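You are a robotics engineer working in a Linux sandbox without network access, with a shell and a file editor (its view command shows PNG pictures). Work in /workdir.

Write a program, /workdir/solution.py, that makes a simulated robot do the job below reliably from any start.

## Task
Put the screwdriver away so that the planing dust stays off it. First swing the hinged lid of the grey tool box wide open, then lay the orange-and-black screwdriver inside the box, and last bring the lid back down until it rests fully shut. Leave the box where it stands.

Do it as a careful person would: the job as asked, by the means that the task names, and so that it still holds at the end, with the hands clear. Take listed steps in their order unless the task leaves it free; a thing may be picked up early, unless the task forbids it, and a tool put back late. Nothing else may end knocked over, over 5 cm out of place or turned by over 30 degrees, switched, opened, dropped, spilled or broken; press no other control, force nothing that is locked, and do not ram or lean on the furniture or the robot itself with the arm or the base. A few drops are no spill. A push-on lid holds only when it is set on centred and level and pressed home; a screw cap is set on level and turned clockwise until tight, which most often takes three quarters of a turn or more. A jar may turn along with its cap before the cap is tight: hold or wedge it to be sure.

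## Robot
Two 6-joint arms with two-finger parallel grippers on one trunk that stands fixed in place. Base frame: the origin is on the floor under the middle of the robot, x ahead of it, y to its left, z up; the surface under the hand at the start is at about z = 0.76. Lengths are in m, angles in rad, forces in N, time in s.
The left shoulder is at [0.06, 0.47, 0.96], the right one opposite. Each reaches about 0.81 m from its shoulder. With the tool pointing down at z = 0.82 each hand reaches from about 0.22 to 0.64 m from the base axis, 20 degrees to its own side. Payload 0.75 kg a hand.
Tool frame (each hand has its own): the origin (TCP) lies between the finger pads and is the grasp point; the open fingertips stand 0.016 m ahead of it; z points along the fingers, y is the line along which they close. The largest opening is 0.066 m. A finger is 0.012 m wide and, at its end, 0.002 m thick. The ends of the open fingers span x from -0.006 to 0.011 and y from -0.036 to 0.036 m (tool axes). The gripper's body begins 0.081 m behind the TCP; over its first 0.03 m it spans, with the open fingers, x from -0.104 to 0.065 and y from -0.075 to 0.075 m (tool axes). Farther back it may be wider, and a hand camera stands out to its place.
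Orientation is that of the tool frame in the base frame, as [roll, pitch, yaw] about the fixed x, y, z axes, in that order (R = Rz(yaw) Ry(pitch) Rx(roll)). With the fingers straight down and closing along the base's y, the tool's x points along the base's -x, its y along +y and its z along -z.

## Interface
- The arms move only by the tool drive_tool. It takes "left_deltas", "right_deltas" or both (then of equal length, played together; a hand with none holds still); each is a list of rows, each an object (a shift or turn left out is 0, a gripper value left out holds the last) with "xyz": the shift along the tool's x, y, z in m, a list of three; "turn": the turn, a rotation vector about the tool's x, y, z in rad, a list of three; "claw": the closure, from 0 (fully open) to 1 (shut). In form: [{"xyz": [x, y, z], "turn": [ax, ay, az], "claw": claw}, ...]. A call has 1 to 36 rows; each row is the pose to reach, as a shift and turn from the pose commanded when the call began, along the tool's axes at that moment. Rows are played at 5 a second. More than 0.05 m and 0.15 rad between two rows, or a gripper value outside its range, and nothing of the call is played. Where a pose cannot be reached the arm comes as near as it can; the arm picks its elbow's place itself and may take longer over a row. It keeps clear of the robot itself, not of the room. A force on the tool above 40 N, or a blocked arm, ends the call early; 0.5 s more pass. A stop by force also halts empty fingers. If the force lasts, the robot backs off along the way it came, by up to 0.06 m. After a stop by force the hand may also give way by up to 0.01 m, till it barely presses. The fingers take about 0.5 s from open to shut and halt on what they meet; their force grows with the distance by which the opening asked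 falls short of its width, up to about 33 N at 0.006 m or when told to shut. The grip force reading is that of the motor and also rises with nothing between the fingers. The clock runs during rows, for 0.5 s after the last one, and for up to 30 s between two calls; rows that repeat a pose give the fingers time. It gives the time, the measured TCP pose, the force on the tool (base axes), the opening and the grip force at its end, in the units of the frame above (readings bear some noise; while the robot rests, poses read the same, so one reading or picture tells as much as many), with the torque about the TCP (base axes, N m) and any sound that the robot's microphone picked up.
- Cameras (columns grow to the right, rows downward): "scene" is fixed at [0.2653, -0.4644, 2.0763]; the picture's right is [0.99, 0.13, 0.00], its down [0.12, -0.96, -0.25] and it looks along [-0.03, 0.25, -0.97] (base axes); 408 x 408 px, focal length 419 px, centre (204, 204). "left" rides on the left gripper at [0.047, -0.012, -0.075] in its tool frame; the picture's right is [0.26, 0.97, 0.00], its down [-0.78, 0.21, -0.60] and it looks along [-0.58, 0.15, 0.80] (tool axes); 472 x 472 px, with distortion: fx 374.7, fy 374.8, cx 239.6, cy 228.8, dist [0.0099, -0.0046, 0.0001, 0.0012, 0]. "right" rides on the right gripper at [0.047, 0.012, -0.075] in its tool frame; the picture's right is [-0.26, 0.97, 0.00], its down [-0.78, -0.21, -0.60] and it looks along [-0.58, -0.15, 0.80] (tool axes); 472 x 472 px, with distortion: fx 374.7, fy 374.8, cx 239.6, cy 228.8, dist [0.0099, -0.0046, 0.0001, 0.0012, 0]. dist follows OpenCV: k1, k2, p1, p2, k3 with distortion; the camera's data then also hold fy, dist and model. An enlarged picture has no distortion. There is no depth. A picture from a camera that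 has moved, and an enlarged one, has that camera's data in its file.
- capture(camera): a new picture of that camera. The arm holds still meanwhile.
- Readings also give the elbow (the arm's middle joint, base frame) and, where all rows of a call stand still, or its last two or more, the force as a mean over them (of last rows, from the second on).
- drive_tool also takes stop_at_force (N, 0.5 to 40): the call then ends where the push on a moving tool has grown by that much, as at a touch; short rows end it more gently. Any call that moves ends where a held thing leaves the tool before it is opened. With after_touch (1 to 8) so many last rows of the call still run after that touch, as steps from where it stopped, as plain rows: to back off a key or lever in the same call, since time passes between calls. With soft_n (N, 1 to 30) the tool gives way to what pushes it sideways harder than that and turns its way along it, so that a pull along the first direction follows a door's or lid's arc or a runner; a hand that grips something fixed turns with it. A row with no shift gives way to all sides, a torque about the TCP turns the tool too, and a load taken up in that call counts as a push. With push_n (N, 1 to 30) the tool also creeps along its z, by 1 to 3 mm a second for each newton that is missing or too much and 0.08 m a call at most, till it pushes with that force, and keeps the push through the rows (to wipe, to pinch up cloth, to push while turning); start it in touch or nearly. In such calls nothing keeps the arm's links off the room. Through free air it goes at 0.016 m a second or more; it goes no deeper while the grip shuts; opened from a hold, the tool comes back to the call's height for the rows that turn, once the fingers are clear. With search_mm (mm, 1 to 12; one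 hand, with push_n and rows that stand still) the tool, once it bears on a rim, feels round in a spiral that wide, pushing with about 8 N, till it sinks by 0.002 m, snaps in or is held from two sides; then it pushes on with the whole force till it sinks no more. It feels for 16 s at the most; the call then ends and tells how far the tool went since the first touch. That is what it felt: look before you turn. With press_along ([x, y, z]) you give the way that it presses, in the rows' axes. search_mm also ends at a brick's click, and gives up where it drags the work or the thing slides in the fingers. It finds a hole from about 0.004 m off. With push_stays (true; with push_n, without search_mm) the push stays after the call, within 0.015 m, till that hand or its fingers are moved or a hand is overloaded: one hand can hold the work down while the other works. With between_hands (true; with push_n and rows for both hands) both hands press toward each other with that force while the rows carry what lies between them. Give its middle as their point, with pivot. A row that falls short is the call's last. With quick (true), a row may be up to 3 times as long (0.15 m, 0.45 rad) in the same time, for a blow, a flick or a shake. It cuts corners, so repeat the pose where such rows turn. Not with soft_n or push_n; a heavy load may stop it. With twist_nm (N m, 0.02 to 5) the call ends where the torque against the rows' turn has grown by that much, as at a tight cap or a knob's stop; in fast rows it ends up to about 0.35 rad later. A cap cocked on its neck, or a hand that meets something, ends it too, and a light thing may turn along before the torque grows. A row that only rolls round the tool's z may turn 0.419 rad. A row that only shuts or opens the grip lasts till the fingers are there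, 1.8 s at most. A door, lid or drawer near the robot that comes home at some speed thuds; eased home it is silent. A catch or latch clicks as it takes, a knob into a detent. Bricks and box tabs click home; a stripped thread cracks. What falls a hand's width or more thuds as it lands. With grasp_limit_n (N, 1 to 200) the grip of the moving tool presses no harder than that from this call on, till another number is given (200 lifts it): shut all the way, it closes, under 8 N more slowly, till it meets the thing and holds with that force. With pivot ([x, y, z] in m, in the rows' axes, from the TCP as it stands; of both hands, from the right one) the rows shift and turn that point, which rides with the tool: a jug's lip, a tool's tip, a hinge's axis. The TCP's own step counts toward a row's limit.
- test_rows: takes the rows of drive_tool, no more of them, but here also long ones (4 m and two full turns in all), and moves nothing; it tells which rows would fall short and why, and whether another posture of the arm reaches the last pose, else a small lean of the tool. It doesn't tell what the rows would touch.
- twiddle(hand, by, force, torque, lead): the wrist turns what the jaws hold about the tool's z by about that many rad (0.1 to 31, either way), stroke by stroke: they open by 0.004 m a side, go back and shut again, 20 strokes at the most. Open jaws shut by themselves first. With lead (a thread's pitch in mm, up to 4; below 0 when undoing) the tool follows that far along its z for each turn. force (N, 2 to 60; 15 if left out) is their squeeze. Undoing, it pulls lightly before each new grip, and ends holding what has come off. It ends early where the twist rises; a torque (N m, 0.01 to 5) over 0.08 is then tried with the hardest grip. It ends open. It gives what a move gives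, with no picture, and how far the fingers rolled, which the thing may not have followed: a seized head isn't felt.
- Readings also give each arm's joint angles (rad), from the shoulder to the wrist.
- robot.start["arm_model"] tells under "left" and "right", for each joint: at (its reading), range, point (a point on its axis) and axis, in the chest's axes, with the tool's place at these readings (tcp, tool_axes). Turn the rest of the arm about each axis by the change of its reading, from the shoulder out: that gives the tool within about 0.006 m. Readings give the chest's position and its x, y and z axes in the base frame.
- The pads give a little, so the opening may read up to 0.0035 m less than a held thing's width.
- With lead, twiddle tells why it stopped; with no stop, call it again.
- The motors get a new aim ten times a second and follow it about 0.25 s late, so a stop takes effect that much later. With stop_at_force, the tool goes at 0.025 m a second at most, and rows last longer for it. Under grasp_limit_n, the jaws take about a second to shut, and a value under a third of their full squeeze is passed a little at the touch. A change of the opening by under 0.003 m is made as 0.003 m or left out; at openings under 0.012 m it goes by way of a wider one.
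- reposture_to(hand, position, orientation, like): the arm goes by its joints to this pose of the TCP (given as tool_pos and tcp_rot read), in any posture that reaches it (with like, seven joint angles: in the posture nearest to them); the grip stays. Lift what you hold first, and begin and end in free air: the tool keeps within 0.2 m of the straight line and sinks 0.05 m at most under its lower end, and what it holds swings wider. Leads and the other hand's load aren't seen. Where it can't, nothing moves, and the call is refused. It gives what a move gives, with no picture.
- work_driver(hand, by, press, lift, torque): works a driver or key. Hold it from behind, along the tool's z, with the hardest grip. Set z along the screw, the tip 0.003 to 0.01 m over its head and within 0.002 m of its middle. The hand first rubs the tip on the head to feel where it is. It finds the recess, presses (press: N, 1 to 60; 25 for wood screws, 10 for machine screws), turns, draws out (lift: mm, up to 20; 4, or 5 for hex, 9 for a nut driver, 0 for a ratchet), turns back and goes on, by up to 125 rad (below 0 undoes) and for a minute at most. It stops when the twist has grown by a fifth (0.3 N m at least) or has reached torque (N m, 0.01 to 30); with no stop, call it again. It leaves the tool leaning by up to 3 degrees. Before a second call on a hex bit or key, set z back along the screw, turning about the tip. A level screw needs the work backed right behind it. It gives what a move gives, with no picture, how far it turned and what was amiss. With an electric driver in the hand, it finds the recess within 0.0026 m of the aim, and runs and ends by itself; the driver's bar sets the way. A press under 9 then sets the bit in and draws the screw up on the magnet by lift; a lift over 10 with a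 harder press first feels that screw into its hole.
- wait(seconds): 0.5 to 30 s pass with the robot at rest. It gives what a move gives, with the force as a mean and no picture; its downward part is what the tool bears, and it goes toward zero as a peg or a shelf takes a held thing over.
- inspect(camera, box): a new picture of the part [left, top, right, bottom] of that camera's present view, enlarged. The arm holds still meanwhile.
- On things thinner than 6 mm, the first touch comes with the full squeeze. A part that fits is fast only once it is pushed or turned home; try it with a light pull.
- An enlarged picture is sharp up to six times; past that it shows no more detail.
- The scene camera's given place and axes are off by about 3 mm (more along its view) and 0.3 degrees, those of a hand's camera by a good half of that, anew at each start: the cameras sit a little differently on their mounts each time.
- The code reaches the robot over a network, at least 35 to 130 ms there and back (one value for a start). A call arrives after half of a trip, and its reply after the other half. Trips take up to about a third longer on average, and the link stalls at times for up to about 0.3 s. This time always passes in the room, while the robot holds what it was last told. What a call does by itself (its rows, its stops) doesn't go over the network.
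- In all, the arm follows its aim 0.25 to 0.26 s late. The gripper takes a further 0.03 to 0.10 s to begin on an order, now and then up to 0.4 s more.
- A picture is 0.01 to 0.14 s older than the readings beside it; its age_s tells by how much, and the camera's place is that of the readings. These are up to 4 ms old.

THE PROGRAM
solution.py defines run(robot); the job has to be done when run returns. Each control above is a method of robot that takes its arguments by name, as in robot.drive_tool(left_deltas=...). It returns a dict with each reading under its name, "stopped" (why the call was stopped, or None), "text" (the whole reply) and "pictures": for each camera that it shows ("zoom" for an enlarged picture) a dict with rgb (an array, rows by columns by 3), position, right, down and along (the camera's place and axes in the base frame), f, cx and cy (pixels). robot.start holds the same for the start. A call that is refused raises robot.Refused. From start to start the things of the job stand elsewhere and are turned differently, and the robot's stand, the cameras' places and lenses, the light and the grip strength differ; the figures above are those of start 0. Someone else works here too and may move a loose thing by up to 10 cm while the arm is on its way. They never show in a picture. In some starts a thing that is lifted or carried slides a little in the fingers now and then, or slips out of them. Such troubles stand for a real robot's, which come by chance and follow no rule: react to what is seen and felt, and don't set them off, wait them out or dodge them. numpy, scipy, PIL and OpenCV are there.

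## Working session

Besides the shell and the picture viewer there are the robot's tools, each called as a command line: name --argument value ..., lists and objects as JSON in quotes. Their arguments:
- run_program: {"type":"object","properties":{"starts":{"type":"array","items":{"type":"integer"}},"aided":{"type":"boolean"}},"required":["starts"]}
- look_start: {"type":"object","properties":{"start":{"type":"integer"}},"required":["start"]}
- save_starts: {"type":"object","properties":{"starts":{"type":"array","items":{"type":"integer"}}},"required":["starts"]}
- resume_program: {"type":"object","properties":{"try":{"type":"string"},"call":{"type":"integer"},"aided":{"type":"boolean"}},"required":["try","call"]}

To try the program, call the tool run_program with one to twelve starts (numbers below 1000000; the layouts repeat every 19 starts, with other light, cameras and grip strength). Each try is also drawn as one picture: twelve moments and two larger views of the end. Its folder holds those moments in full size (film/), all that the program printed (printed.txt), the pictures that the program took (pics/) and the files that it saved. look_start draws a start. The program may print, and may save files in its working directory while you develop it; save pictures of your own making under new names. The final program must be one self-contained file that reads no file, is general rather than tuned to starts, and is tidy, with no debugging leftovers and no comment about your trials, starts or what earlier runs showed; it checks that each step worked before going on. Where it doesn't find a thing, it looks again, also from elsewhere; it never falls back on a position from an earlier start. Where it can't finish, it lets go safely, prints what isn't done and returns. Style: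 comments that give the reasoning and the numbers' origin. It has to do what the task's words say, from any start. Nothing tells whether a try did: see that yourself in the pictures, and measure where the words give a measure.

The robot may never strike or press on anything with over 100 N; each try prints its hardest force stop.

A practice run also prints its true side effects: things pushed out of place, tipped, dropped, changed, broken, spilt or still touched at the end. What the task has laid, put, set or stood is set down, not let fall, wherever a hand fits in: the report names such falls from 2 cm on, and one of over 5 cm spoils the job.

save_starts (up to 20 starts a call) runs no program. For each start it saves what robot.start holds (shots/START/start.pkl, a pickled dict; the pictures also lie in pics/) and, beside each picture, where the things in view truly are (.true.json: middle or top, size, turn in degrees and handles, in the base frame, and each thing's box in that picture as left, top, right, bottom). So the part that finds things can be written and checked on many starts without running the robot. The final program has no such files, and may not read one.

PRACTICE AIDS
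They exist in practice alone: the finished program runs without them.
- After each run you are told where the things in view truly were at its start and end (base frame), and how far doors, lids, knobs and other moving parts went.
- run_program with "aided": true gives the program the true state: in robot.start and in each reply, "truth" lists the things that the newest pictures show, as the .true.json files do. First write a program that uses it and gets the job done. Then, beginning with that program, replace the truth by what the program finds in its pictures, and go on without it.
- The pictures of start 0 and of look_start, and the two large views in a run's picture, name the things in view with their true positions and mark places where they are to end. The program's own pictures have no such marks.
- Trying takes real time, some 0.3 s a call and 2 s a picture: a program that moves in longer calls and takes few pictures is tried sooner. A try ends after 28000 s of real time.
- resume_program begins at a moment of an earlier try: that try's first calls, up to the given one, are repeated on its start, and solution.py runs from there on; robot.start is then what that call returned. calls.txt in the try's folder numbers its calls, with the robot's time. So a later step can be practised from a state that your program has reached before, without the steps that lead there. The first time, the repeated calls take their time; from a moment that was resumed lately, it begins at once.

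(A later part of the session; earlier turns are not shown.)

```bash
cd /workdir; ls; wc -l src/*.py; cat mk.sh; cat src/a_head.py src/b_arm.py
```

```text
__pycache__
ba.py
ba2.py
ba2m.pkl
ba2x.pkl
ba3.py
data.py
dev.py
e_job_053.py
e_job_054.py
e_job_060.py
exp1.py
exp10.py
exp11.py
exp12.py
exp13.py
exp14.py
exp15.py
exp16.py
exp17.py
exp18.py
exp19.py
exp2.py
exp20.py
exp21.py
exp22.py
exp23.py
exp24.py
exp25.py
exp26.py
exp27.py
exp3.py
exp4.py
exp5.py
exp6.py
exp7.py
exp8.py
exp9.py
hand.py
layouts.pkl
lg.sh
lib.py
lib2.py
mk.sh
model.pkl
mont.py
new.pkl
old.pkl
pics
runs
sd_data.pkl
seg.sh
shots
sol_045.py
sol_046.py
sol_047.py
solution.py
src
st.sh
start0
t1.py
t10.py
t11.py
t12.py
t13.py
t14.py
t15.py
t16.py
t17.py
t18.py
t19.py
t1x.pkl
t2.py
t20.py
t21.py
t22.py
t23.py
t24.py
t25.py
t26.py
t3.py
t4.py
t5.py
t6.py
t7.py
t8.py
t9.py
torq.py
view
vis0.py
vis1.py
visx.py
   62 src/a_head.py
  229 src/b_arm.py
  266 src/c_box.py
   82 src/d_driver.py
  776 src/e_job.py
   70 src/z_dev.py
   15 src/z_drop.py
 1500 total
#!/bin/sh
cd /workdir; cat src/a_head.py src/b_arm.py src/c_box.py src/d_driver.py src/e_job.py $( [ "$1" = final ] || echo src/z_dev.py ) > solution.py; python3 -m py_compile solution.py
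"""Put the screwdriver away: open the tool box, lay the screwdriver in it, shut the lid."""
import collections
import contextlib
import warnings

import cv2
import numpy as np
from scipy import ndimage, optimize
from scipy.spatial.transform import Rotation

UP = np.array([0.0, 0.0, 1.0])
TABLE_Z = 0.76


class Unfinished(Exception):
    """A step could not be done; the message says which."""


# ---------------------------------------------------------------- geometry

def vec(*parts):
    return np.array(parts, float)


def unit(v):
    return v / np.linalg.norm(v, axis=-1, keepdims=True)


def turn(rotvec):
    return Rotation.from_rotvec(rotvec).as_matrix()


def rotvec(matrix):
    return Rotation.from_matrix(matrix).as_rotvec()


def about_x(degrees):
    return turn([np.radians(degrees), 0, 0])


def about_y(degrees):
    return turn([0, np.radians(degrees), 0])


def about_z(degrees):
    return turn([0, 0, np.radians(degrees)])


def heading(v):
    return np.degrees(np.arctan2(v[1], v[0]))


def side_on(yaw, pitch):
    """Tool axes with the fingers pointing at `yaw`, `pitch` degrees under the level, and one jaw
    above the other. The camera is then on the fingers' left."""
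    return about_z(yaw) @ about_y(pitch) @ np.array([[0, 0, 1.0], [1, 0, 0], [0, 1, 0]])


def top_down(yaw):
    """Tool axes with the fingers straight down and the camera looking toward `yaw` degrees."""
    return about_z(yaw) @ np.diag([-1.0, 1.0, -1.0])


# ---------------------------------------------------------------- arms

TIP = 0.016        # fingertips ahead of the TCP
JAW = 0.033        # each open jaw beside the tool's axis
OPEN, NARROW, SHUT = 0.0, 0.18, 1.0


class Kinematics:
    """One arm from robot.start["arm_model"]; the third of its seven joints is a stand-in."""
    JOINTS = [0, 1, 3, 4, 5, 6]

    def __init__(self, model, chest):
        self.home = np.array(model["at"])[self.JOINTS]
        # Planned poses keep off the stops by what the joints sag, and leave the elbow 10 mm of reach.
        low, high = np.array(model["range"])[self.JOINTS].T
        self.low, self.high = low + np.radians([4, 4, 20, 4, 4, 5]), high - np.radians([4, 4, 4, 4, 4, 5])
        self.points = np.array(model["point"])[self.JOINTS] + chest
        self.axes = unit(np.array(model["axis"])[self.JOINTS])
        self.tcp = np.array(model["tcp"]) + chest
        self.tool = Rotation.from_matrix(np.array(model["tool_axes"]).T).as_matrix()

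    def forward(self, angles):
        """TCP, tool axes and the 6 x 6 Jacobian at these joint angles."""
        rot, shift, points, axes = np.eye(3), np.zeros(3), [], []
        for point, axis, angle in zip(self.points, self.axes, angles - self.home):
            points.append(rot @ point + shift)
            axes.append(rot @ axis)
            step = turn(axis * angle)
            shift, rot = shift + rot @ (point - step @ point), rot @ step
        tcp = rot @ self.tcp + shift
        return tcp, rot @ self.tool, np.c_[np.cross(axes, tcp - np.array(points)), axes].T

    def inverse(self, pos, rot, seed):
        """The joint angles next to `seed` that come nearest to the pose, and the miss in m."""
        angles, weight = np.clip(seed, self.low, self.high), vec(1, 1, 1, 0.3, 0.3, 0.3)
        for _ in range(50):
            tcp, axes, jacobian = self.forward(angles)
            miss = np.r_[pos - tcp, rotvec(rot @ axes.T)] * weight
            jacobian = jacobian * weight[:, None]
            pull = jacobian.T @ miss
            jacobian *= np.where(pull < 0, angles > self.low, angles < self.high)
            step = jacobian.T @ np.linalg.solve(jacobian @ jacobian.T + 1e-4 * np.eye(6), miss)
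            if np.abs(step).max() < 1e-4:
                break
            angles = np.clip(angles + step / max(1, np.abs(step).max() / 0.4), self.low, self.high)
        return angles, np.linalg.norm(miss)

    def slew(self, pos, rot):
        """The heading of the wrist, 0.2 m behind the TCP, from the shoulder, in rad."""
        return np.radians(heading(pos - 0.2 * rot[:, 2] - self.points[1]))


class Rig:
    """The robot with its latest readings, its two hands and the place of the box."""

    def __init__(self, robot):
        self.robot = robot
        self.readings = dict(robot.start)
        self.left, self.right = Hand(self, "left"), Hand(self, "right")
        self.box_pos = self.box_rot = None
        self.home = None        # where the box stood before the robot touched it
        self.touched = False    # whether the robot may have shifted it from there
        self.clicked = False    # whether the catch has been heard since this was last cleared
        self.laid = False       # whether the screwdriver has been set down in the box

    def call(self, control, **arguments):
        reply = getattr(self.robot, control)(**arguments)
        self.readings.update(reply)
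        self.clicked |= "click" in reply["text"]
        return reply

    def photo(self, camera):
        return Photo(self.call("capture", camera=camera)["pictures"][camera])

    def drive(self, goals, step=0.03, claw=None, hold=0, **options):
        """Take the commanded pose of each hand in `goals` straight to its (pos, rot), at most
        `step` m and 0.12 rad a row. True if all rows were played."""
        begin = {hand: (hand.aim_pos, hand.aim_rot) for hand in goals}
        moves = {hand: (pos - hand.aim_pos, rotvec(hand.aim_rot.T @ rot))
                 for hand, (pos, rot) in goals.items()}
        count = max(int(max(np.linalg.norm(shift) / step, np.linalg.norm(spin) / 0.12)) + 1
                    for shift, spin in moves.values())
        shares = np.minimum(np.arange(1, count + hold + 1) / count, 1)
        for first in range(0, len(shares), 36):
            deltas = {}
            for hand, (shift, spin) in moves.items():
                rows = deltas[hand.side + "_deltas"] = []
                for share in shares[first:first + 36]:
                    pos, rot = begin[hand][0] + shift * share, begin[hand][1] @ turn(spin * share)
                    rows.append({"xyz": (hand.aim_rot.T @ (pos - hand.aim_pos)).tolist(),
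                                 "turn": rotvec(hand.aim_rot.T @ rot).tolist()})
                    if claw is not None:
                        rows[-1]["claw"] = float(claw)
                hand.aim_pos, hand.aim_rot = pos, rot
            reply = self.call("drive_tool", **deltas, **options)
            if reply["stopped"] or "out of reach" in reply["text"]:
                # The robot then takes the measured pose for the commanded one.
                for hand in (self.left, self.right) if reply["stopped"] else goals:
                    hand.aim_pos, hand.aim_rot = hand.read_pos, hand.read_rot
                return False
        return True


class Hand:
    """One hand. Three poses differ on these soft arms: the commanded one (aim), the one that the
    motors read, and the true one. The last is the reading plus an error that the hand's camera
    measures, and that holds for a few centimetres around the place where it was measured."""

    def __init__(self, rig, side):
        self.rig, self.side = rig, side
        start = rig.robot.start
        self.kinematics = Kinematics(start["arm_model"][side], np.array(start["chest position"]))
        self.aim_pos, self.aim_rot = self.read_pos, self.read_rot
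        self.outward = 1 if side == "left" else -1    # the sign of y on its own side
        self.parked = False
        self.forget()

    def forget(self):
        self.error_pos, self.error_rot = np.zeros(3), np.eye(3)

    def reading(self, name):
        return self.rig.readings[f"{self.side}_{name}"]

    @property
    def read_pos(self):
        return np.array(self.reading("tool_pos"))

    @property
    def read_rot(self):
        return Rotation.from_euler("xyz", self.reading("tcp_rot")).as_matrix()

    @property
    def gap(self):
        return self.reading("finger_gap")

    @property
    def angles(self):
        return np.array(self.reading("joint angles"))[Kinematics.JOINTS]

    @property
    def pos(self):
        """The true TCP in the box frame."""
        return self.rig.box_rot.T @ (self.read_pos + self.error_pos - self.rig.box_pos)

    @property
    def rot(self):
        """The true tool axes in the box frame."""
        return self.rig.box_rot.T @ self.error_rot @ self.read_rot

    @property
    def lead(self):
        """How far the command is ahead of the reading, in the box's axes."""
        return self.rig.box_rot.T @ (self.aim_pos - self.read_pos)

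    def as_read(self, pos, rot):
        """What the motors read when the hand is truly at this pose of the box frame."""
        rig = self.rig
        return rig.box_pos + rig.box_rot @ pos - self.error_pos, self.error_rot.T @ rig.box_rot @ rot

    def aim_for(self, pos, rot):
        """The command for a pose of the box frame, given that the arm trails as much as now."""
        pos, rot = self.as_read(pos, rot)
        return self.aim_pos + pos - self.read_pos, rot @ self.read_rot.T @ self.aim_rot

    def aim_by(self, shift):
        return self.aim_pos + self.rig.box_rot @ vec(*shift), self.aim_rot

    def go(self, pos, rot, **options):
        return self.rig.drive({self: self.aim_for(pos, rot)}, **options)

    def shift(self, shift, **options):
        return self.rig.drive({self: self.aim_by(shift)}, **options)

    def reach(self, pos, rot, within=0.004, **options):
        """Go to a pose of the box frame and make up for what joint friction leaves undone."""
        for _ in range(4):
            if not self.go(pos, rot, **options):
                return False
            if np.linalg.norm(self.pos - pos) < within:
                break
        return True

    def arrive(self, pos, rot, **options):
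        """Go to a pose; False if the hand stopped further from it than it usually trails."""
        return self.go(pos, rot, **options) or (np.linalg.norm(self.pos - pos) < 0.03
                                                and np.linalg.norm(rotvec(self.rot.T @ rot)) < 0.15)

    def grip(self, claw, force=200):
        return self.rig.drive({self: (self.aim_pos, self.aim_rot)}, claw=claw, hold=1,
                              grasp_limit_n=force)

    def swing_to(self, pos, rot):
        """Go by the joints, through free air, as near as they allow to a pose of the base frame:
        elbow up and wrist unflipped, as at the start."""
        seeds = [[self.kinematics.slew(pos, rot), 0.1, 1.6, roll, 1.4, spin]
                 for roll in (0, -1.2, 1.2) for spin in (0, -2, 2)]
        angles, _ = min((self.kinematics.inverse(pos, rot, seed) for seed in seeds),
                        key=lambda fit: 20 * fit[1] + (fit[0][4] < 0) + 0.1 * abs(fit[0][3]))
        self.parked = False
        return self.swing(angles)

    def swing(self, angles, halvings=2):
        """The robot refuses a swing that bulges by over 0.2 m; that one is made in halves."""
        pos, rot, _ = self.kinematics.forward(angles)
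        with warnings.catch_warnings():
            warnings.simplefilter("ignore")    # a level tool is the Euler angles' singular case
            euler = Rotation.from_matrix(rot).as_euler("xyz")
        try:
            reply = self.rig.call("reposture_to", hand=self.side, position=pos.tolist(),
                                  orientation=euler.tolist(), like=np.insert(angles, 2, 0).tolist())
        except self.rig.robot.Refused:
            if not halvings:
                raise
            return self.swing((self.angles + angles) / 2, halvings - 1) and self.swing(angles, halvings - 1)
        self.aim_pos, self.aim_rot = (self.read_pos, self.read_rot) if reply["stopped"] else (pos, rot)
        return not reply["stopped"]

    def hover(self, yaw, facing):
        """High over the table in the direction `yaw` from the shoulder, the camera toward `facing`."""
        self.forget()
        return self.swing_to(self.kinematics.points[1] + about_z(yaw) @ vec(0.24, 0, 0.2), top_down(facing))

    def park(self):
        """Out to the hand's own side, where the arm hides least from the scene camera."""
        if not self.parked:
            self.parked = self.hover(69 * self.outward, 69 * self.outward)
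```

```bash
cd /workdir; cat src/c_box.py src/d_driver.py
```

```text
# ---------------------------------------------------------------- seeing the box

# The box frame has its origin on the table under the box's middle, x toward the hinge, y to the
# robot's left. All sizes of the box are measured from pictures of it.
HALF_WIDTH, HALF_LENGTH = 0.1038, 0.2
FLOOR_Z, RIM_Z, LID_Z = 0.003, 0.124, 0.179
HINGE = vec(0.106, 0, RIM_Z)
WIDE_OPEN = 105    # degrees, at the hinge's stop


def on_lid(point, degrees):
    """Where a point of the shut lid is when the lid stands open by that angle."""
    return HINGE + (point - HINGE) @ about_y(degrees).T


class BoxEdges:
    """Points, 4 mm apart, on the straight edges that the box shows in a picture."""

    def __init__(self):
        self.rows = []
        wide, long, front = HALF_WIDTH, HALF_LENGTH, (-1, 0, 0)
        for y, z, weight in ((0.0922, 0.128, 2), (0.1322, 0.128, 2)):    # latch plates on the lid
            self.add(True, (-0.1083, y, z), (-0.1083, y, 0.1417), front, weight)
        self.add(True, (-0.1083, 0.095, 0.1437), (-0.1083, 0.129, 0.1437), front)
        for y in (0.0894, 0.1352):                                       # and on the body
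            self.add(False, (-0.1078, y, 0.096), (-0.1078, y, 0.114), front, 2)
        self.add(False, (-0.1078, 0.092, 0.0938), (-0.1078, 0.132, 0.0938), front)
        for y, z in ((0.156, 0.105), (0.1443, 0.105), (0.1314, 0.085), (0.1194, 0.085)):    # ribs
            self.add(False, (-0.1047, y, 0.015), (-0.1055, y, z), front, 0.4, facing=0.4)
        self.add(False, (-0.1057, 0.146, 0.1067), (-0.1057, 0.154, 0.1067), front, facing=0.4)
        # The tab, a rounded bar that is lighter than the lid.
        self.add(True, (-0.1056, 0.002, 0.1295), (-0.1056, 0.027, 0.1295), (-0.5, 0, -1), 1.5,
                 radius=0.0042, lighter=(0.5, 0, 1), facing=0.2)
        self.add(True, (-wide, 0.002, 0.1337), (-wide, 0.027, 0.1337), (-1, 0, 1),
                 lighter=(-1, 0, -1), facing=0.7)
        self.add(True, (-0.1056, 0.0306, 0.128), (-0.1056, 0.0306, 0.131), (-0.5, 1, 0), 2,
                 radius=0.0042, lighter=(0, -1, 0), facing=0.6)
        # The lid's rim, lighter than what lies under it.
        for near, far in ((0.04, 0.08), (0.145, 0.18)):
            self.add(True, (-wide, near, RIM_Z), (-wide, far, RIM_Z), front, 1.5, lighter=UP)
        self.add(True, (-0.08, long, RIM_Z), (0.08, long, RIM_Z), (0, 1, 0), lighter=UP)
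        # The body's foot, darker than the table.
        self.add(False, (-0.0976, 0.002, FLOOR_Z), (-0.0976, 0.11, FLOOR_Z), front, 0.5, lighter=-UP)
        self.add(False, (-0.08, 0.1941, FLOOR_Z), (0.08, 0.1941, FLOOR_Z), (0, 1, 0), 0.5, lighter=-UP)
        for y in (0.0998, 0.1806):                                       # panels on the lid
            self.add(True, (-0.054, y, 0.1811), (0.054, y, 0.1811), UP, facing=0.15)
        self.add(True, (-0.075, 0.1851, 0.1658), (0.075, 0.1851, 0.1658), (0, 1, 1), radius=0.0132)
        for side in (-1, 1):
            self.add(True, (side * 0.065, 0.11, 0.1811), (side * 0.065, 0.17, 0.1811), UP, facing=0.15)
            self.add(True, (side * 0.0889, 0.002, 0.1658), (side * 0.0889, 0.175, 0.1658),
                     (side, 0, 1), 0.7, radius=0.0132)
            self.add(True, (side * 0.0894, 0.1856, 0.128), (side * 0.0877, 0.1839, 0.165),
                     (side, 1, 0), radius=0.0144)
            self.add(False, (side * 0.0832, 0.1797, 0.01), (side * 0.0894, 0.1856, 0.118),
                     (side, 1, 0), 0.7, radius=0.0144)
        # The lower side of the dark seam, 1.5 mm wide, that shows only while the lid is shut.
        first_seam = len(self.rows)
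        for near, far in ((0.04, 0.08), (0.145, 0.18)):
            self.add(False, (-wide, near, 0.1225), (-wide, far, 0.1225), front, 2, lighter=-UP)
        # Rims that show only while the lid is off them.
        first_rim = len(self.rows)
        for side in (-1, 1):
            self.add(False, (side * 0.103, 0.002, 0.123), (side * 0.103, 0.18, 0.123), UP, 0.7, facing=-1)
        self.add(False, (-0.085, 0.199, 0.123), (0.085, 0.199, 0.123), UP, facing=-1)
        self.add(True, (-0.103, 0.002, RIM_Z), (-0.103, 0.18, RIM_Z), (1, 0, 0), 0.7, facing=-0.12)
        self.add(True, (-0.085, 0.199, RIM_Z), (0.085, 0.199, RIM_Z), (0, -1, 0), facing=-0.12)
        (self.lid, self.points, self.along, self.outward, self.lighter, self.weight, self.radius,
         self.facing) = (np.array(column) for column in zip(*self.rows))
        self.rim = np.arange(len(self.rows)) >= first_rim
        self.seam = (np.arange(len(self.rows)) >= first_seam) & ~self.rim

    def add(self, lid, begin, end, outward, weight=1.0, radius=0.0, lighter=(0, 0, 0), facing=None):
        """An edge of the box's left half, and its mirror image. A sharp edge shows when `outward`
        points at the camera by more than the cosine `facing`. A rounded one is given by its axis
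        and shows as an outline, where that lies so near to `outward`."""
        begin, end = vec(*begin), vec(*end)
        facing = facing or (0.72 if radius else 0.12)
        for mirror in (vec(1, 1, 1), vec(1, -1, 1)):
            for point in np.linspace(begin, end, max(2, int(np.linalg.norm(end - begin) / 0.004))):
                self.rows.append((lid, point * mirror, unit(end - begin) * mirror,
                                  unit(vec(*outward)) * mirror, lighter * mirror, weight, radius, facing))

    def seen_from(self, eye, degrees):
        """Index, place, direction and lighter side of the points that show from `eye`."""
        swing = about_y(degrees)
        points = np.where(self.lid[:, None], on_lid(self.points, degrees), self.points)
        along, outward, lighter = (np.where(self.lid[:, None], v @ swing.T, v)
                                   for v in (self.along, self.outward, self.lighter))
        sight = eye - points
        square = sight - along * np.sum(sight * along, 1, keepdims=True)
        sine = np.minimum(self.radius / np.linalg.norm(square, axis=1), 0.9)[:, None]
        aside = unit(np.cross(along, square))
        aside *= np.sign(np.sum(aside * outward, 1, keepdims=True))
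        normal = aside * np.sqrt(1 - sine ** 2) + unit(square) * sine
        points = points + normal * self.radius[:, None]
        shows = np.sum(np.where(self.radius[:, None] > 0, normal, unit(sight)) * outward, 1) > self.facing
        shows &= ~(self.rim if degrees < 1.5 else self.seam)
        shows &= ~self.walled_off(eye, points, 0.008, RIM_Z)
        shows &= ~self.walled_off(on_lid(eye, -degrees), on_lid(points, -degrees), LID_Z - 0.005, RIM_Z)
        index = np.flatnonzero(shows)
        return index, points[index], along[index], lighter[index] * (degrees < 60)

    @staticmethod
    def walled_off(eye, points, closed_z, open_z):
        """Which points lie behind a wall of the shell that is closed at one height and open at the
        other. The shell is taken some millimetres too small, so that it spares its own edges."""
        corners = np.array([[-0.096, -0.192, closed_z], [0.096, 0.192, open_z]])
        cuts = (corners[:, None] - eye) / (points - eye + 1e-12)
        enter, leave = cuts.min(0).max(1), cuts.max(0).min(1)
        mouth = cuts[1, :, 2]
        return (enter < leave) & (leave > 0) & (((enter < 1) & (enter != mouth))
                                                | ((leave < 1) & (leave != mouth)))


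BOX_EDGES = BoxEdges()


class Photo:
    """A picture without its lens distortion, and the camera's pose in the base frame."""

    def __init__(self, picture):
        self.focal = vec(picture["f"], picture.get("fy", picture["f"]))
        self.centre = vec(picture["cx"], picture["cy"]) - 0.5
        self.rgb = picture["rgb"]
        if "dist" in picture:
            lens = np.r_[np.c_[np.diag(self.focal), self.centre], [[0, 0, 1]]]
            self.rgb = cv2.undistort(self.rgb, lens, np.array(picture["dist"]))
        self.pos = np.array(picture["position"])
        self.rot = Rotation.from_matrix(
            np.column_stack([picture["right"], picture["down"], picture["along"]])).as_matrix()

    def pixels(self, local):
        """Columns and rows of points that are given in the camera's axes."""
        return self.centre + self.focal * local[..., :2] / np.maximum(local[..., 2:], 1e-3)

    def rays(self, pixels):
        """Directions of sight in the base frame, each of length 1 along the camera's axis."""
        flat = (pixels - self.centre) / self.focal
        return np.concatenate([flat, np.ones_like(flat[..., :1])], -1) @ self.rot.T


def finger_mask(hand):
    """Where the open or nearly open fingers stand in their own camera's picture."""
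    inward = (2 * JAW - hand.gap) * 2000    # px; each jaw moves 4 px a millimetre
    near = [(0, 92), (120 + inward, 92 + inward / 3), (124 + inward, 140 + inward / 3),
            (0, 320 + 4 * inward)]
    far = [(342 - inward, 195), (356 - inward, 155), (480, 207), (480, 472), (390 - 2 * inward, 472)]
    mask = np.zeros((472, 480), np.uint8)
    cv2.fillPoly(mask, [np.int32(near), np.int32(far)], 1)
    mask = cv2.dilate(mask, np.ones((13, 13)))
    return (mask if hand.side == "left" else mask[:, ::-1])[:, :472] > 0


class BoxFit:
    """Fits the box's edges to those of a picture.

    The state has seven numbers: the camera's shift and its turn about `pivot`, both in the box
    frame and counted from the believed pose, and the lid's angle in degrees. `spread` tells how far
    the first six may be off, and keeps the fit in place where the picture leaves it open."""

    def __init__(self, photo, box_pos, box_rot, pivot, spread, hidden=False):
        self.photo, self.pivot, self.spread = photo, pivot, spread
        self.eye, self.axes = box_rot.T @ (photo.pos - box_pos), box_rot.T @ photo.rot
        self.hidden = np.pad(np.zeros(np.subtract(photo.rgb.shape[:2], 8), bool), 4,
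                             constant_values=True) | hidden
        # In the logarithm an edge is as strong in the shade as in the sun.
        shade = np.log(photo.rgb.mean(2, dtype=np.float32) + 15)
        self.slopes = {blur: np.dstack([ndimage.gaussian_filter(shade, blur, order)
                                        for order in ((0, 1), (1, 0))])
                       * np.float32(blur ** 0.5) * ~self.hidden[..., None] for blur in (1.2, 2.5)}

    def leeway(self, believed):
        """A shut lid is held at its angle; any other may be some degrees off."""
        return np.r_[self.spread, 3 if believed[6] else 0.01]

    def camera(self, state):
        spin = turn(state[3:6])
        return self.pivot + spin @ (self.eye - self.pivot) + state[:3], spin @ self.axes

    def edges(self, state):
        """The edge points as this state shows them: pixels, normals (toward the lighter side where
        that is known), whether it is known, weights, and how the pixels move with the state."""
        eye, axes = self.camera(state)
        index, points, along, lighter = BOX_EDGES.seen_from(eye, state[6])
        local = (points - eye) @ axes
        pixels = self.photo.pixels(local)
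        keep = (local[:, 2] > 0.03) & (np.abs(pixels - self.photo.centre).max(1) < 330)
        index, points, along, lighter, local, pixels = (
            v[keep] for v in (index, points, along, lighter, local, pixels))

        def drift(motion):
            return (self.photo.pixels(local + 1e-5 * motion @ axes) - pixels) / 1e-5

        tangent = drift(along)
        normal = unit(tangent + 1e-9) @ [[0, 1], [-1, 0]]
        normal[np.sum(drift(lighter) * normal, 1) < 0] *= -1
        weight = BOX_EDGES.weight[index] * np.clip(np.linalg.norm(tangent, axis=1) / 2000, 0.15, 1.5)
        swing = np.cross([0, np.radians(1), 0], points - HINGE) * BOX_EDGES.lid[index, None]
        motions = [*-np.eye(3), *(np.cross(points - self.pivot - state[:3], axis) for axis in np.eye(3)),
                   swing]
        return pixels, normal, lighter.any(1), weight, np.stack([drift(m) for m in motions], -1)

    def match(self, state, reach, blur):
        """For each point in view the offset, within `reach` px along its normal, of the picture's
        edge and that edge's clearness from 0 to 1; then the weights and the Jacobian."""
        pixels, normal, sided, weight, moves = self.edges(state)
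        column, row = np.clip(pixels, 0, np.subtract(self.hidden.shape[::-1], 1)).astype(int).T
        pixels, normal, sided, weight, moves = (v[~self.hidden[row, column]]
                                                for v in (pixels, normal, sided, weight, moves))
        tangent, offsets = normal @ [[0, -1], [1, 0]], np.linspace(-reach, reach, 17)
        probes = pixels[:, None] + normal[:, None] * offsets[:, None]
        slope = np.zeros(probes.shape)
        for slide in (-3, 0, 3) if len(probes) else ():
            slope += cv2.remap(self.slopes[blur], np.float32(probes + slide * tangent[:, None]), None,
                               cv2.INTER_LINEAR) / 3
        across = np.sum(slope * normal[:, None], 2)
        strength = np.where(sided[:, None], across, np.abs(across))
        strength = np.maximum(strength - np.abs(np.sum(slope * tangent[:, None], 2)), 0)
        best = np.argmax(strength * np.exp(-0.7 * (offsets / reach) ** 2), 1)
        strength = strength[np.arange(len(best)), best]
        clear = strength / (strength + 0.015) * (best > 0) * (best < 16)
        return offsets[best], clear, weight, np.einsum("pi,pij->pj", normal, moves)

    def refine(self, state, believed, reach=14):
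        """The fit next to `state`, as (score, share of the edges found, state)."""
        leeway = self.leeway(believed)
        for reach in np.minimum((14, 9, 6, 4, 3, 3), reach):
            offset, clear, weight, jacobian = self.match(state, reach, 2.5 if reach > 4 else 1.2)
            step = np.zeros(7)
            for _ in range(4):
                trust = weight * (2 * clear / reach) ** 2 / (1 + (3 * (offset - jacobian @ step) / reach) ** 2)
                step = np.linalg.solve(jacobian.T @ (jacobian * trust[:, None]) + np.diag(leeway ** -2),
                                       jacobian.T @ (trust * offset) - (state - believed) / leeway ** 2)
            state = state + step
        offset, clear, weight, _ = self.match(state, 3, 1.2)
        found = weight @ (clear * np.exp(-0.5 * (offset / 1.5) ** 2))
        # Texture alone gives a point about 0.15; ten points' worth of doubt spoils a fit on scraps.
        score = found - 0.15 * weight.sum() - 0.5 * np.sum(((state - believed) / leeway) ** 2)
        return score, found / (weight.sum() + 5), state

    def search(self, starts, believed, cell):
        """The best fit around any of these states. Each is first slid over the picture, by up to 14
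        cells of `cell` px, on maps of the edges that run in each of 24 directions."""
        maps = []
        for angle in np.arange(24) * np.pi / 12:
            across, lengthwise = np.moveaxis(self.slopes[2.5 if cell > 2 else 1.2] @ about_z(np.degrees(angle))[:2, :2], 2, 0)
            strength = np.maximum(across - 1.5 * np.abs(lengthwise), 0)
            clear = cv2.dilate(strength / (strength + 0.02), np.ones((2 * cell + 1, 2 * cell + 1)))
            maps.append(np.pad(np.where(self.hidden, 0.15, clear)[::cell, ::cell], 30, constant_values=0.15))
        maps = np.float32(maps)
        maps = np.concatenate([0.85 * np.maximum(maps, np.roll(maps, 12, 0)), maps]) - 0.15
        slides, rated = np.arange(-14, 15, 2), []
        for state in starts:
            pixels, normal, sided, weight, moves = self.edges(state)
            way = np.rint(np.arctan2(normal[:, 1], normal[:, 0]) * 12 / np.pi).astype(int) % 24 + 24 * sided
            column, row = np.clip(np.rint(pixels / cell).astype(int) + 30, 14, maps.shape[1] - 15).T
            scores = np.tensordot(weight, maps[way[:, None, None], row[:, None, None] + slides[:, None],
                                               column[:, None, None] + slides], 1)
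            slide = slides[list(np.unravel_index(scores.argmax(), scores.shape))][::-1] * cell
            gain = np.tensordot(weight, moves[..., :3], 1) / (weight.sum() + 1e-9) * self.spread[:3]
            state = state + np.r_[np.linalg.pinv(gain) @ slide * self.spread[:3], 0, 0, 0, 0]
            rated.append((scores.max() - 0.5 * np.sum(((state - believed) / self.leeway(believed)) ** 2), state))
        rated.sort(key=lambda entry: -entry[0])
        return max((self.refine(state, believed, 5 * cell) for _, state in rated[:25]), key=lambda fit: fit[0])


# ---------------------------------------------------------------- seeing the screwdriver

# The handle's two orange parts as (place along the axis, radius), measured from pictures. Places
# count from the middle of the black grip toward the tip.
BUTT = [(-0.045, 0.002), (-0.0439, 0.008), (-0.0412, 0.0132), (-0.0369, 0.0161), (-0.0282, 0.0159)]
COLLAR = [(0.0343, 0.0121), (0.0509, 0.0133), (0.0557, 0.0108), (0.0581, 0.005)]
AXIS_Z = 0.015       # of the lying handle above what it lies on
ORANGE_SPAN = 0.082    # between the middles of butt and collar
COMPASS = np.array([[np.cos(a), np.sin(a)] for a in np.arange(16) * np.pi / 8])


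def lathe(profile):
    """Points and normals of the surface that a profile sweeps about the x axis."""
    place, radius = np.array(profile).T
    ring = np.array([[0, np.cos(a), np.sin(a)] for a in np.arange(48) * np.pi / 24])
    slope = np.stack([-np.gradient(radius), np.gradient(place)], 1)
    points = place[:, None, None] * vec(1, 0, 0) + radius[:, None, None] * ring
    normals = unit(slope[:, :1, None] * vec(1, 0, 0) + slope[:, 1:, None] * ring)
    return points.reshape(-1, 3), normals.reshape(-1, 3)


ORANGE_PARTS = lathe(BUTT), lathe(COLLAR)


def orange_pairs(photo, level, slack, least):
    """Pairs of orange patches that have about the size and spacing of butt and collar if they lie
    at this height. Each patch is given as its pixels and its middle in the base frame."""
    colour = cv2.GaussianBlur(np.float32(photo.rgb), (0, 0), 0.7) + 8
    # Making the picture's median grey takes out the camera's colour cast. The logarithm of red over
    # blue is then 0.6 to 1.0 on the handle; `least` is its threshold. Sunlit wood is yellower.
    red, green, blue = np.moveaxis(colour / np.median(colour / colour[..., :1], (0, 1)), 2, 0)
    labels, _ = ndimage.label((np.log(red / blue) > least) & (np.log(red / green) > least / 2))
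    patches = []
    for label, window in enumerate(ndimage.find_objects(labels), 1):
        # The handle tints the wood beside it, but faintly.
        glow = (red - blue)[window] * (labels[window] == label)
        parts, _ = ndimage.label(glow > 0.42 * np.percentile(glow[glow > 0], 90))
        pixels = np.argwhere(parts == np.bincount(parts.ravel())[1:].argmax() + 1)
        pixels = (pixels + [window[0].start, window[1].start])[:, ::-1]
        ray = photo.rays(pixels.mean(0))
        depth = (level - photo.pos[2]) / ray[2]
        area = len(pixels) * (depth / photo.focal[0]) ** 2    # about 500 mm2 for either part
        if depth > 0 and 1.2e-4 < area < 16e-4:
            patches.append((pixels, photo.pos + depth * ray))
    return [(one, other) for one in patches for other in patches
            if abs(np.linalg.norm(one[1] - other[1]) / ORANGE_SPAN - 1) < slack]


def fit_screwdriver(photo, level, doubt):
    """The middle of the grip and the direction of the tip in the base frame, or None.
    The outlines of butt and collar are fitted to the orange patches, taken both ways round. The
    axis is believed to lie at the height `level`, give or take `doubt`; the size tells the rest."""
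    fits = []
    for patches in (pair for least in (0.3, 0.42, 0.56)
                    for pair in orange_pairs(photo, level, 0.15 + 12 * doubt, least)):
        butt, collar = patches[0][1], patches[1][1]
        scale = np.linalg.norm(butt - photo.pos) / photo.focal[0]    # m a pixel
        reaches = [pixels @ COMPASS.T for pixels, _ in patches]
        # Where the picture's border cuts a patch, its outline says nothing.
        ends = np.concatenate([pixels[reach.argmax(0)] for (pixels, _), reach in zip(patches, reaches)])
        whole = (ends.min(1) > 3) & np.all(ends < np.subtract(photo.rgb.shape[1::-1], 4), 1)
        if whole.sum() < 20:
            continue
        outline = np.concatenate([reach.max(0) + 0.4 for reach in reaches])

        def misses(pose):
            axes, drawn = about_z(pose[3]) @ about_y(pose[4]), []
            for points, normals in ORANGE_PARTS:
                sight = pose[:3] + points @ axes.T - photo.pos
                facing = np.sum(sight * (normals @ axes.T), 1) < 0
                drawn.append((photo.pixels(sight[facing] @ photo.rot) @ COMPASS.T).max(0, initial=-1e3))
            # In mm. Lying on its tip, the handle slopes by some degrees.
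            return np.r_[((np.concatenate(drawn) - outline) * scale * 1000)[whole],
                         (pose[2] - level) / doubt, pose[4] / 3]

        guess = np.r_[0.56 * butt + 0.44 * collar, heading(collar - butt), 0]
        fit = optimize.least_squares(misses, guess, loss="soft_l1", x_scale=[0.003] * 3 + [3, 3], max_nfev=30)
        fits.append((np.mean(np.abs(fit.fun)), fit.x))
    miss, pose = min(fits, key=lambda fit: fit[0], default=(np.inf, None))
    return (pose[:3], about_z(pose[3])[:, 0]) if miss < 1.6 else None
```

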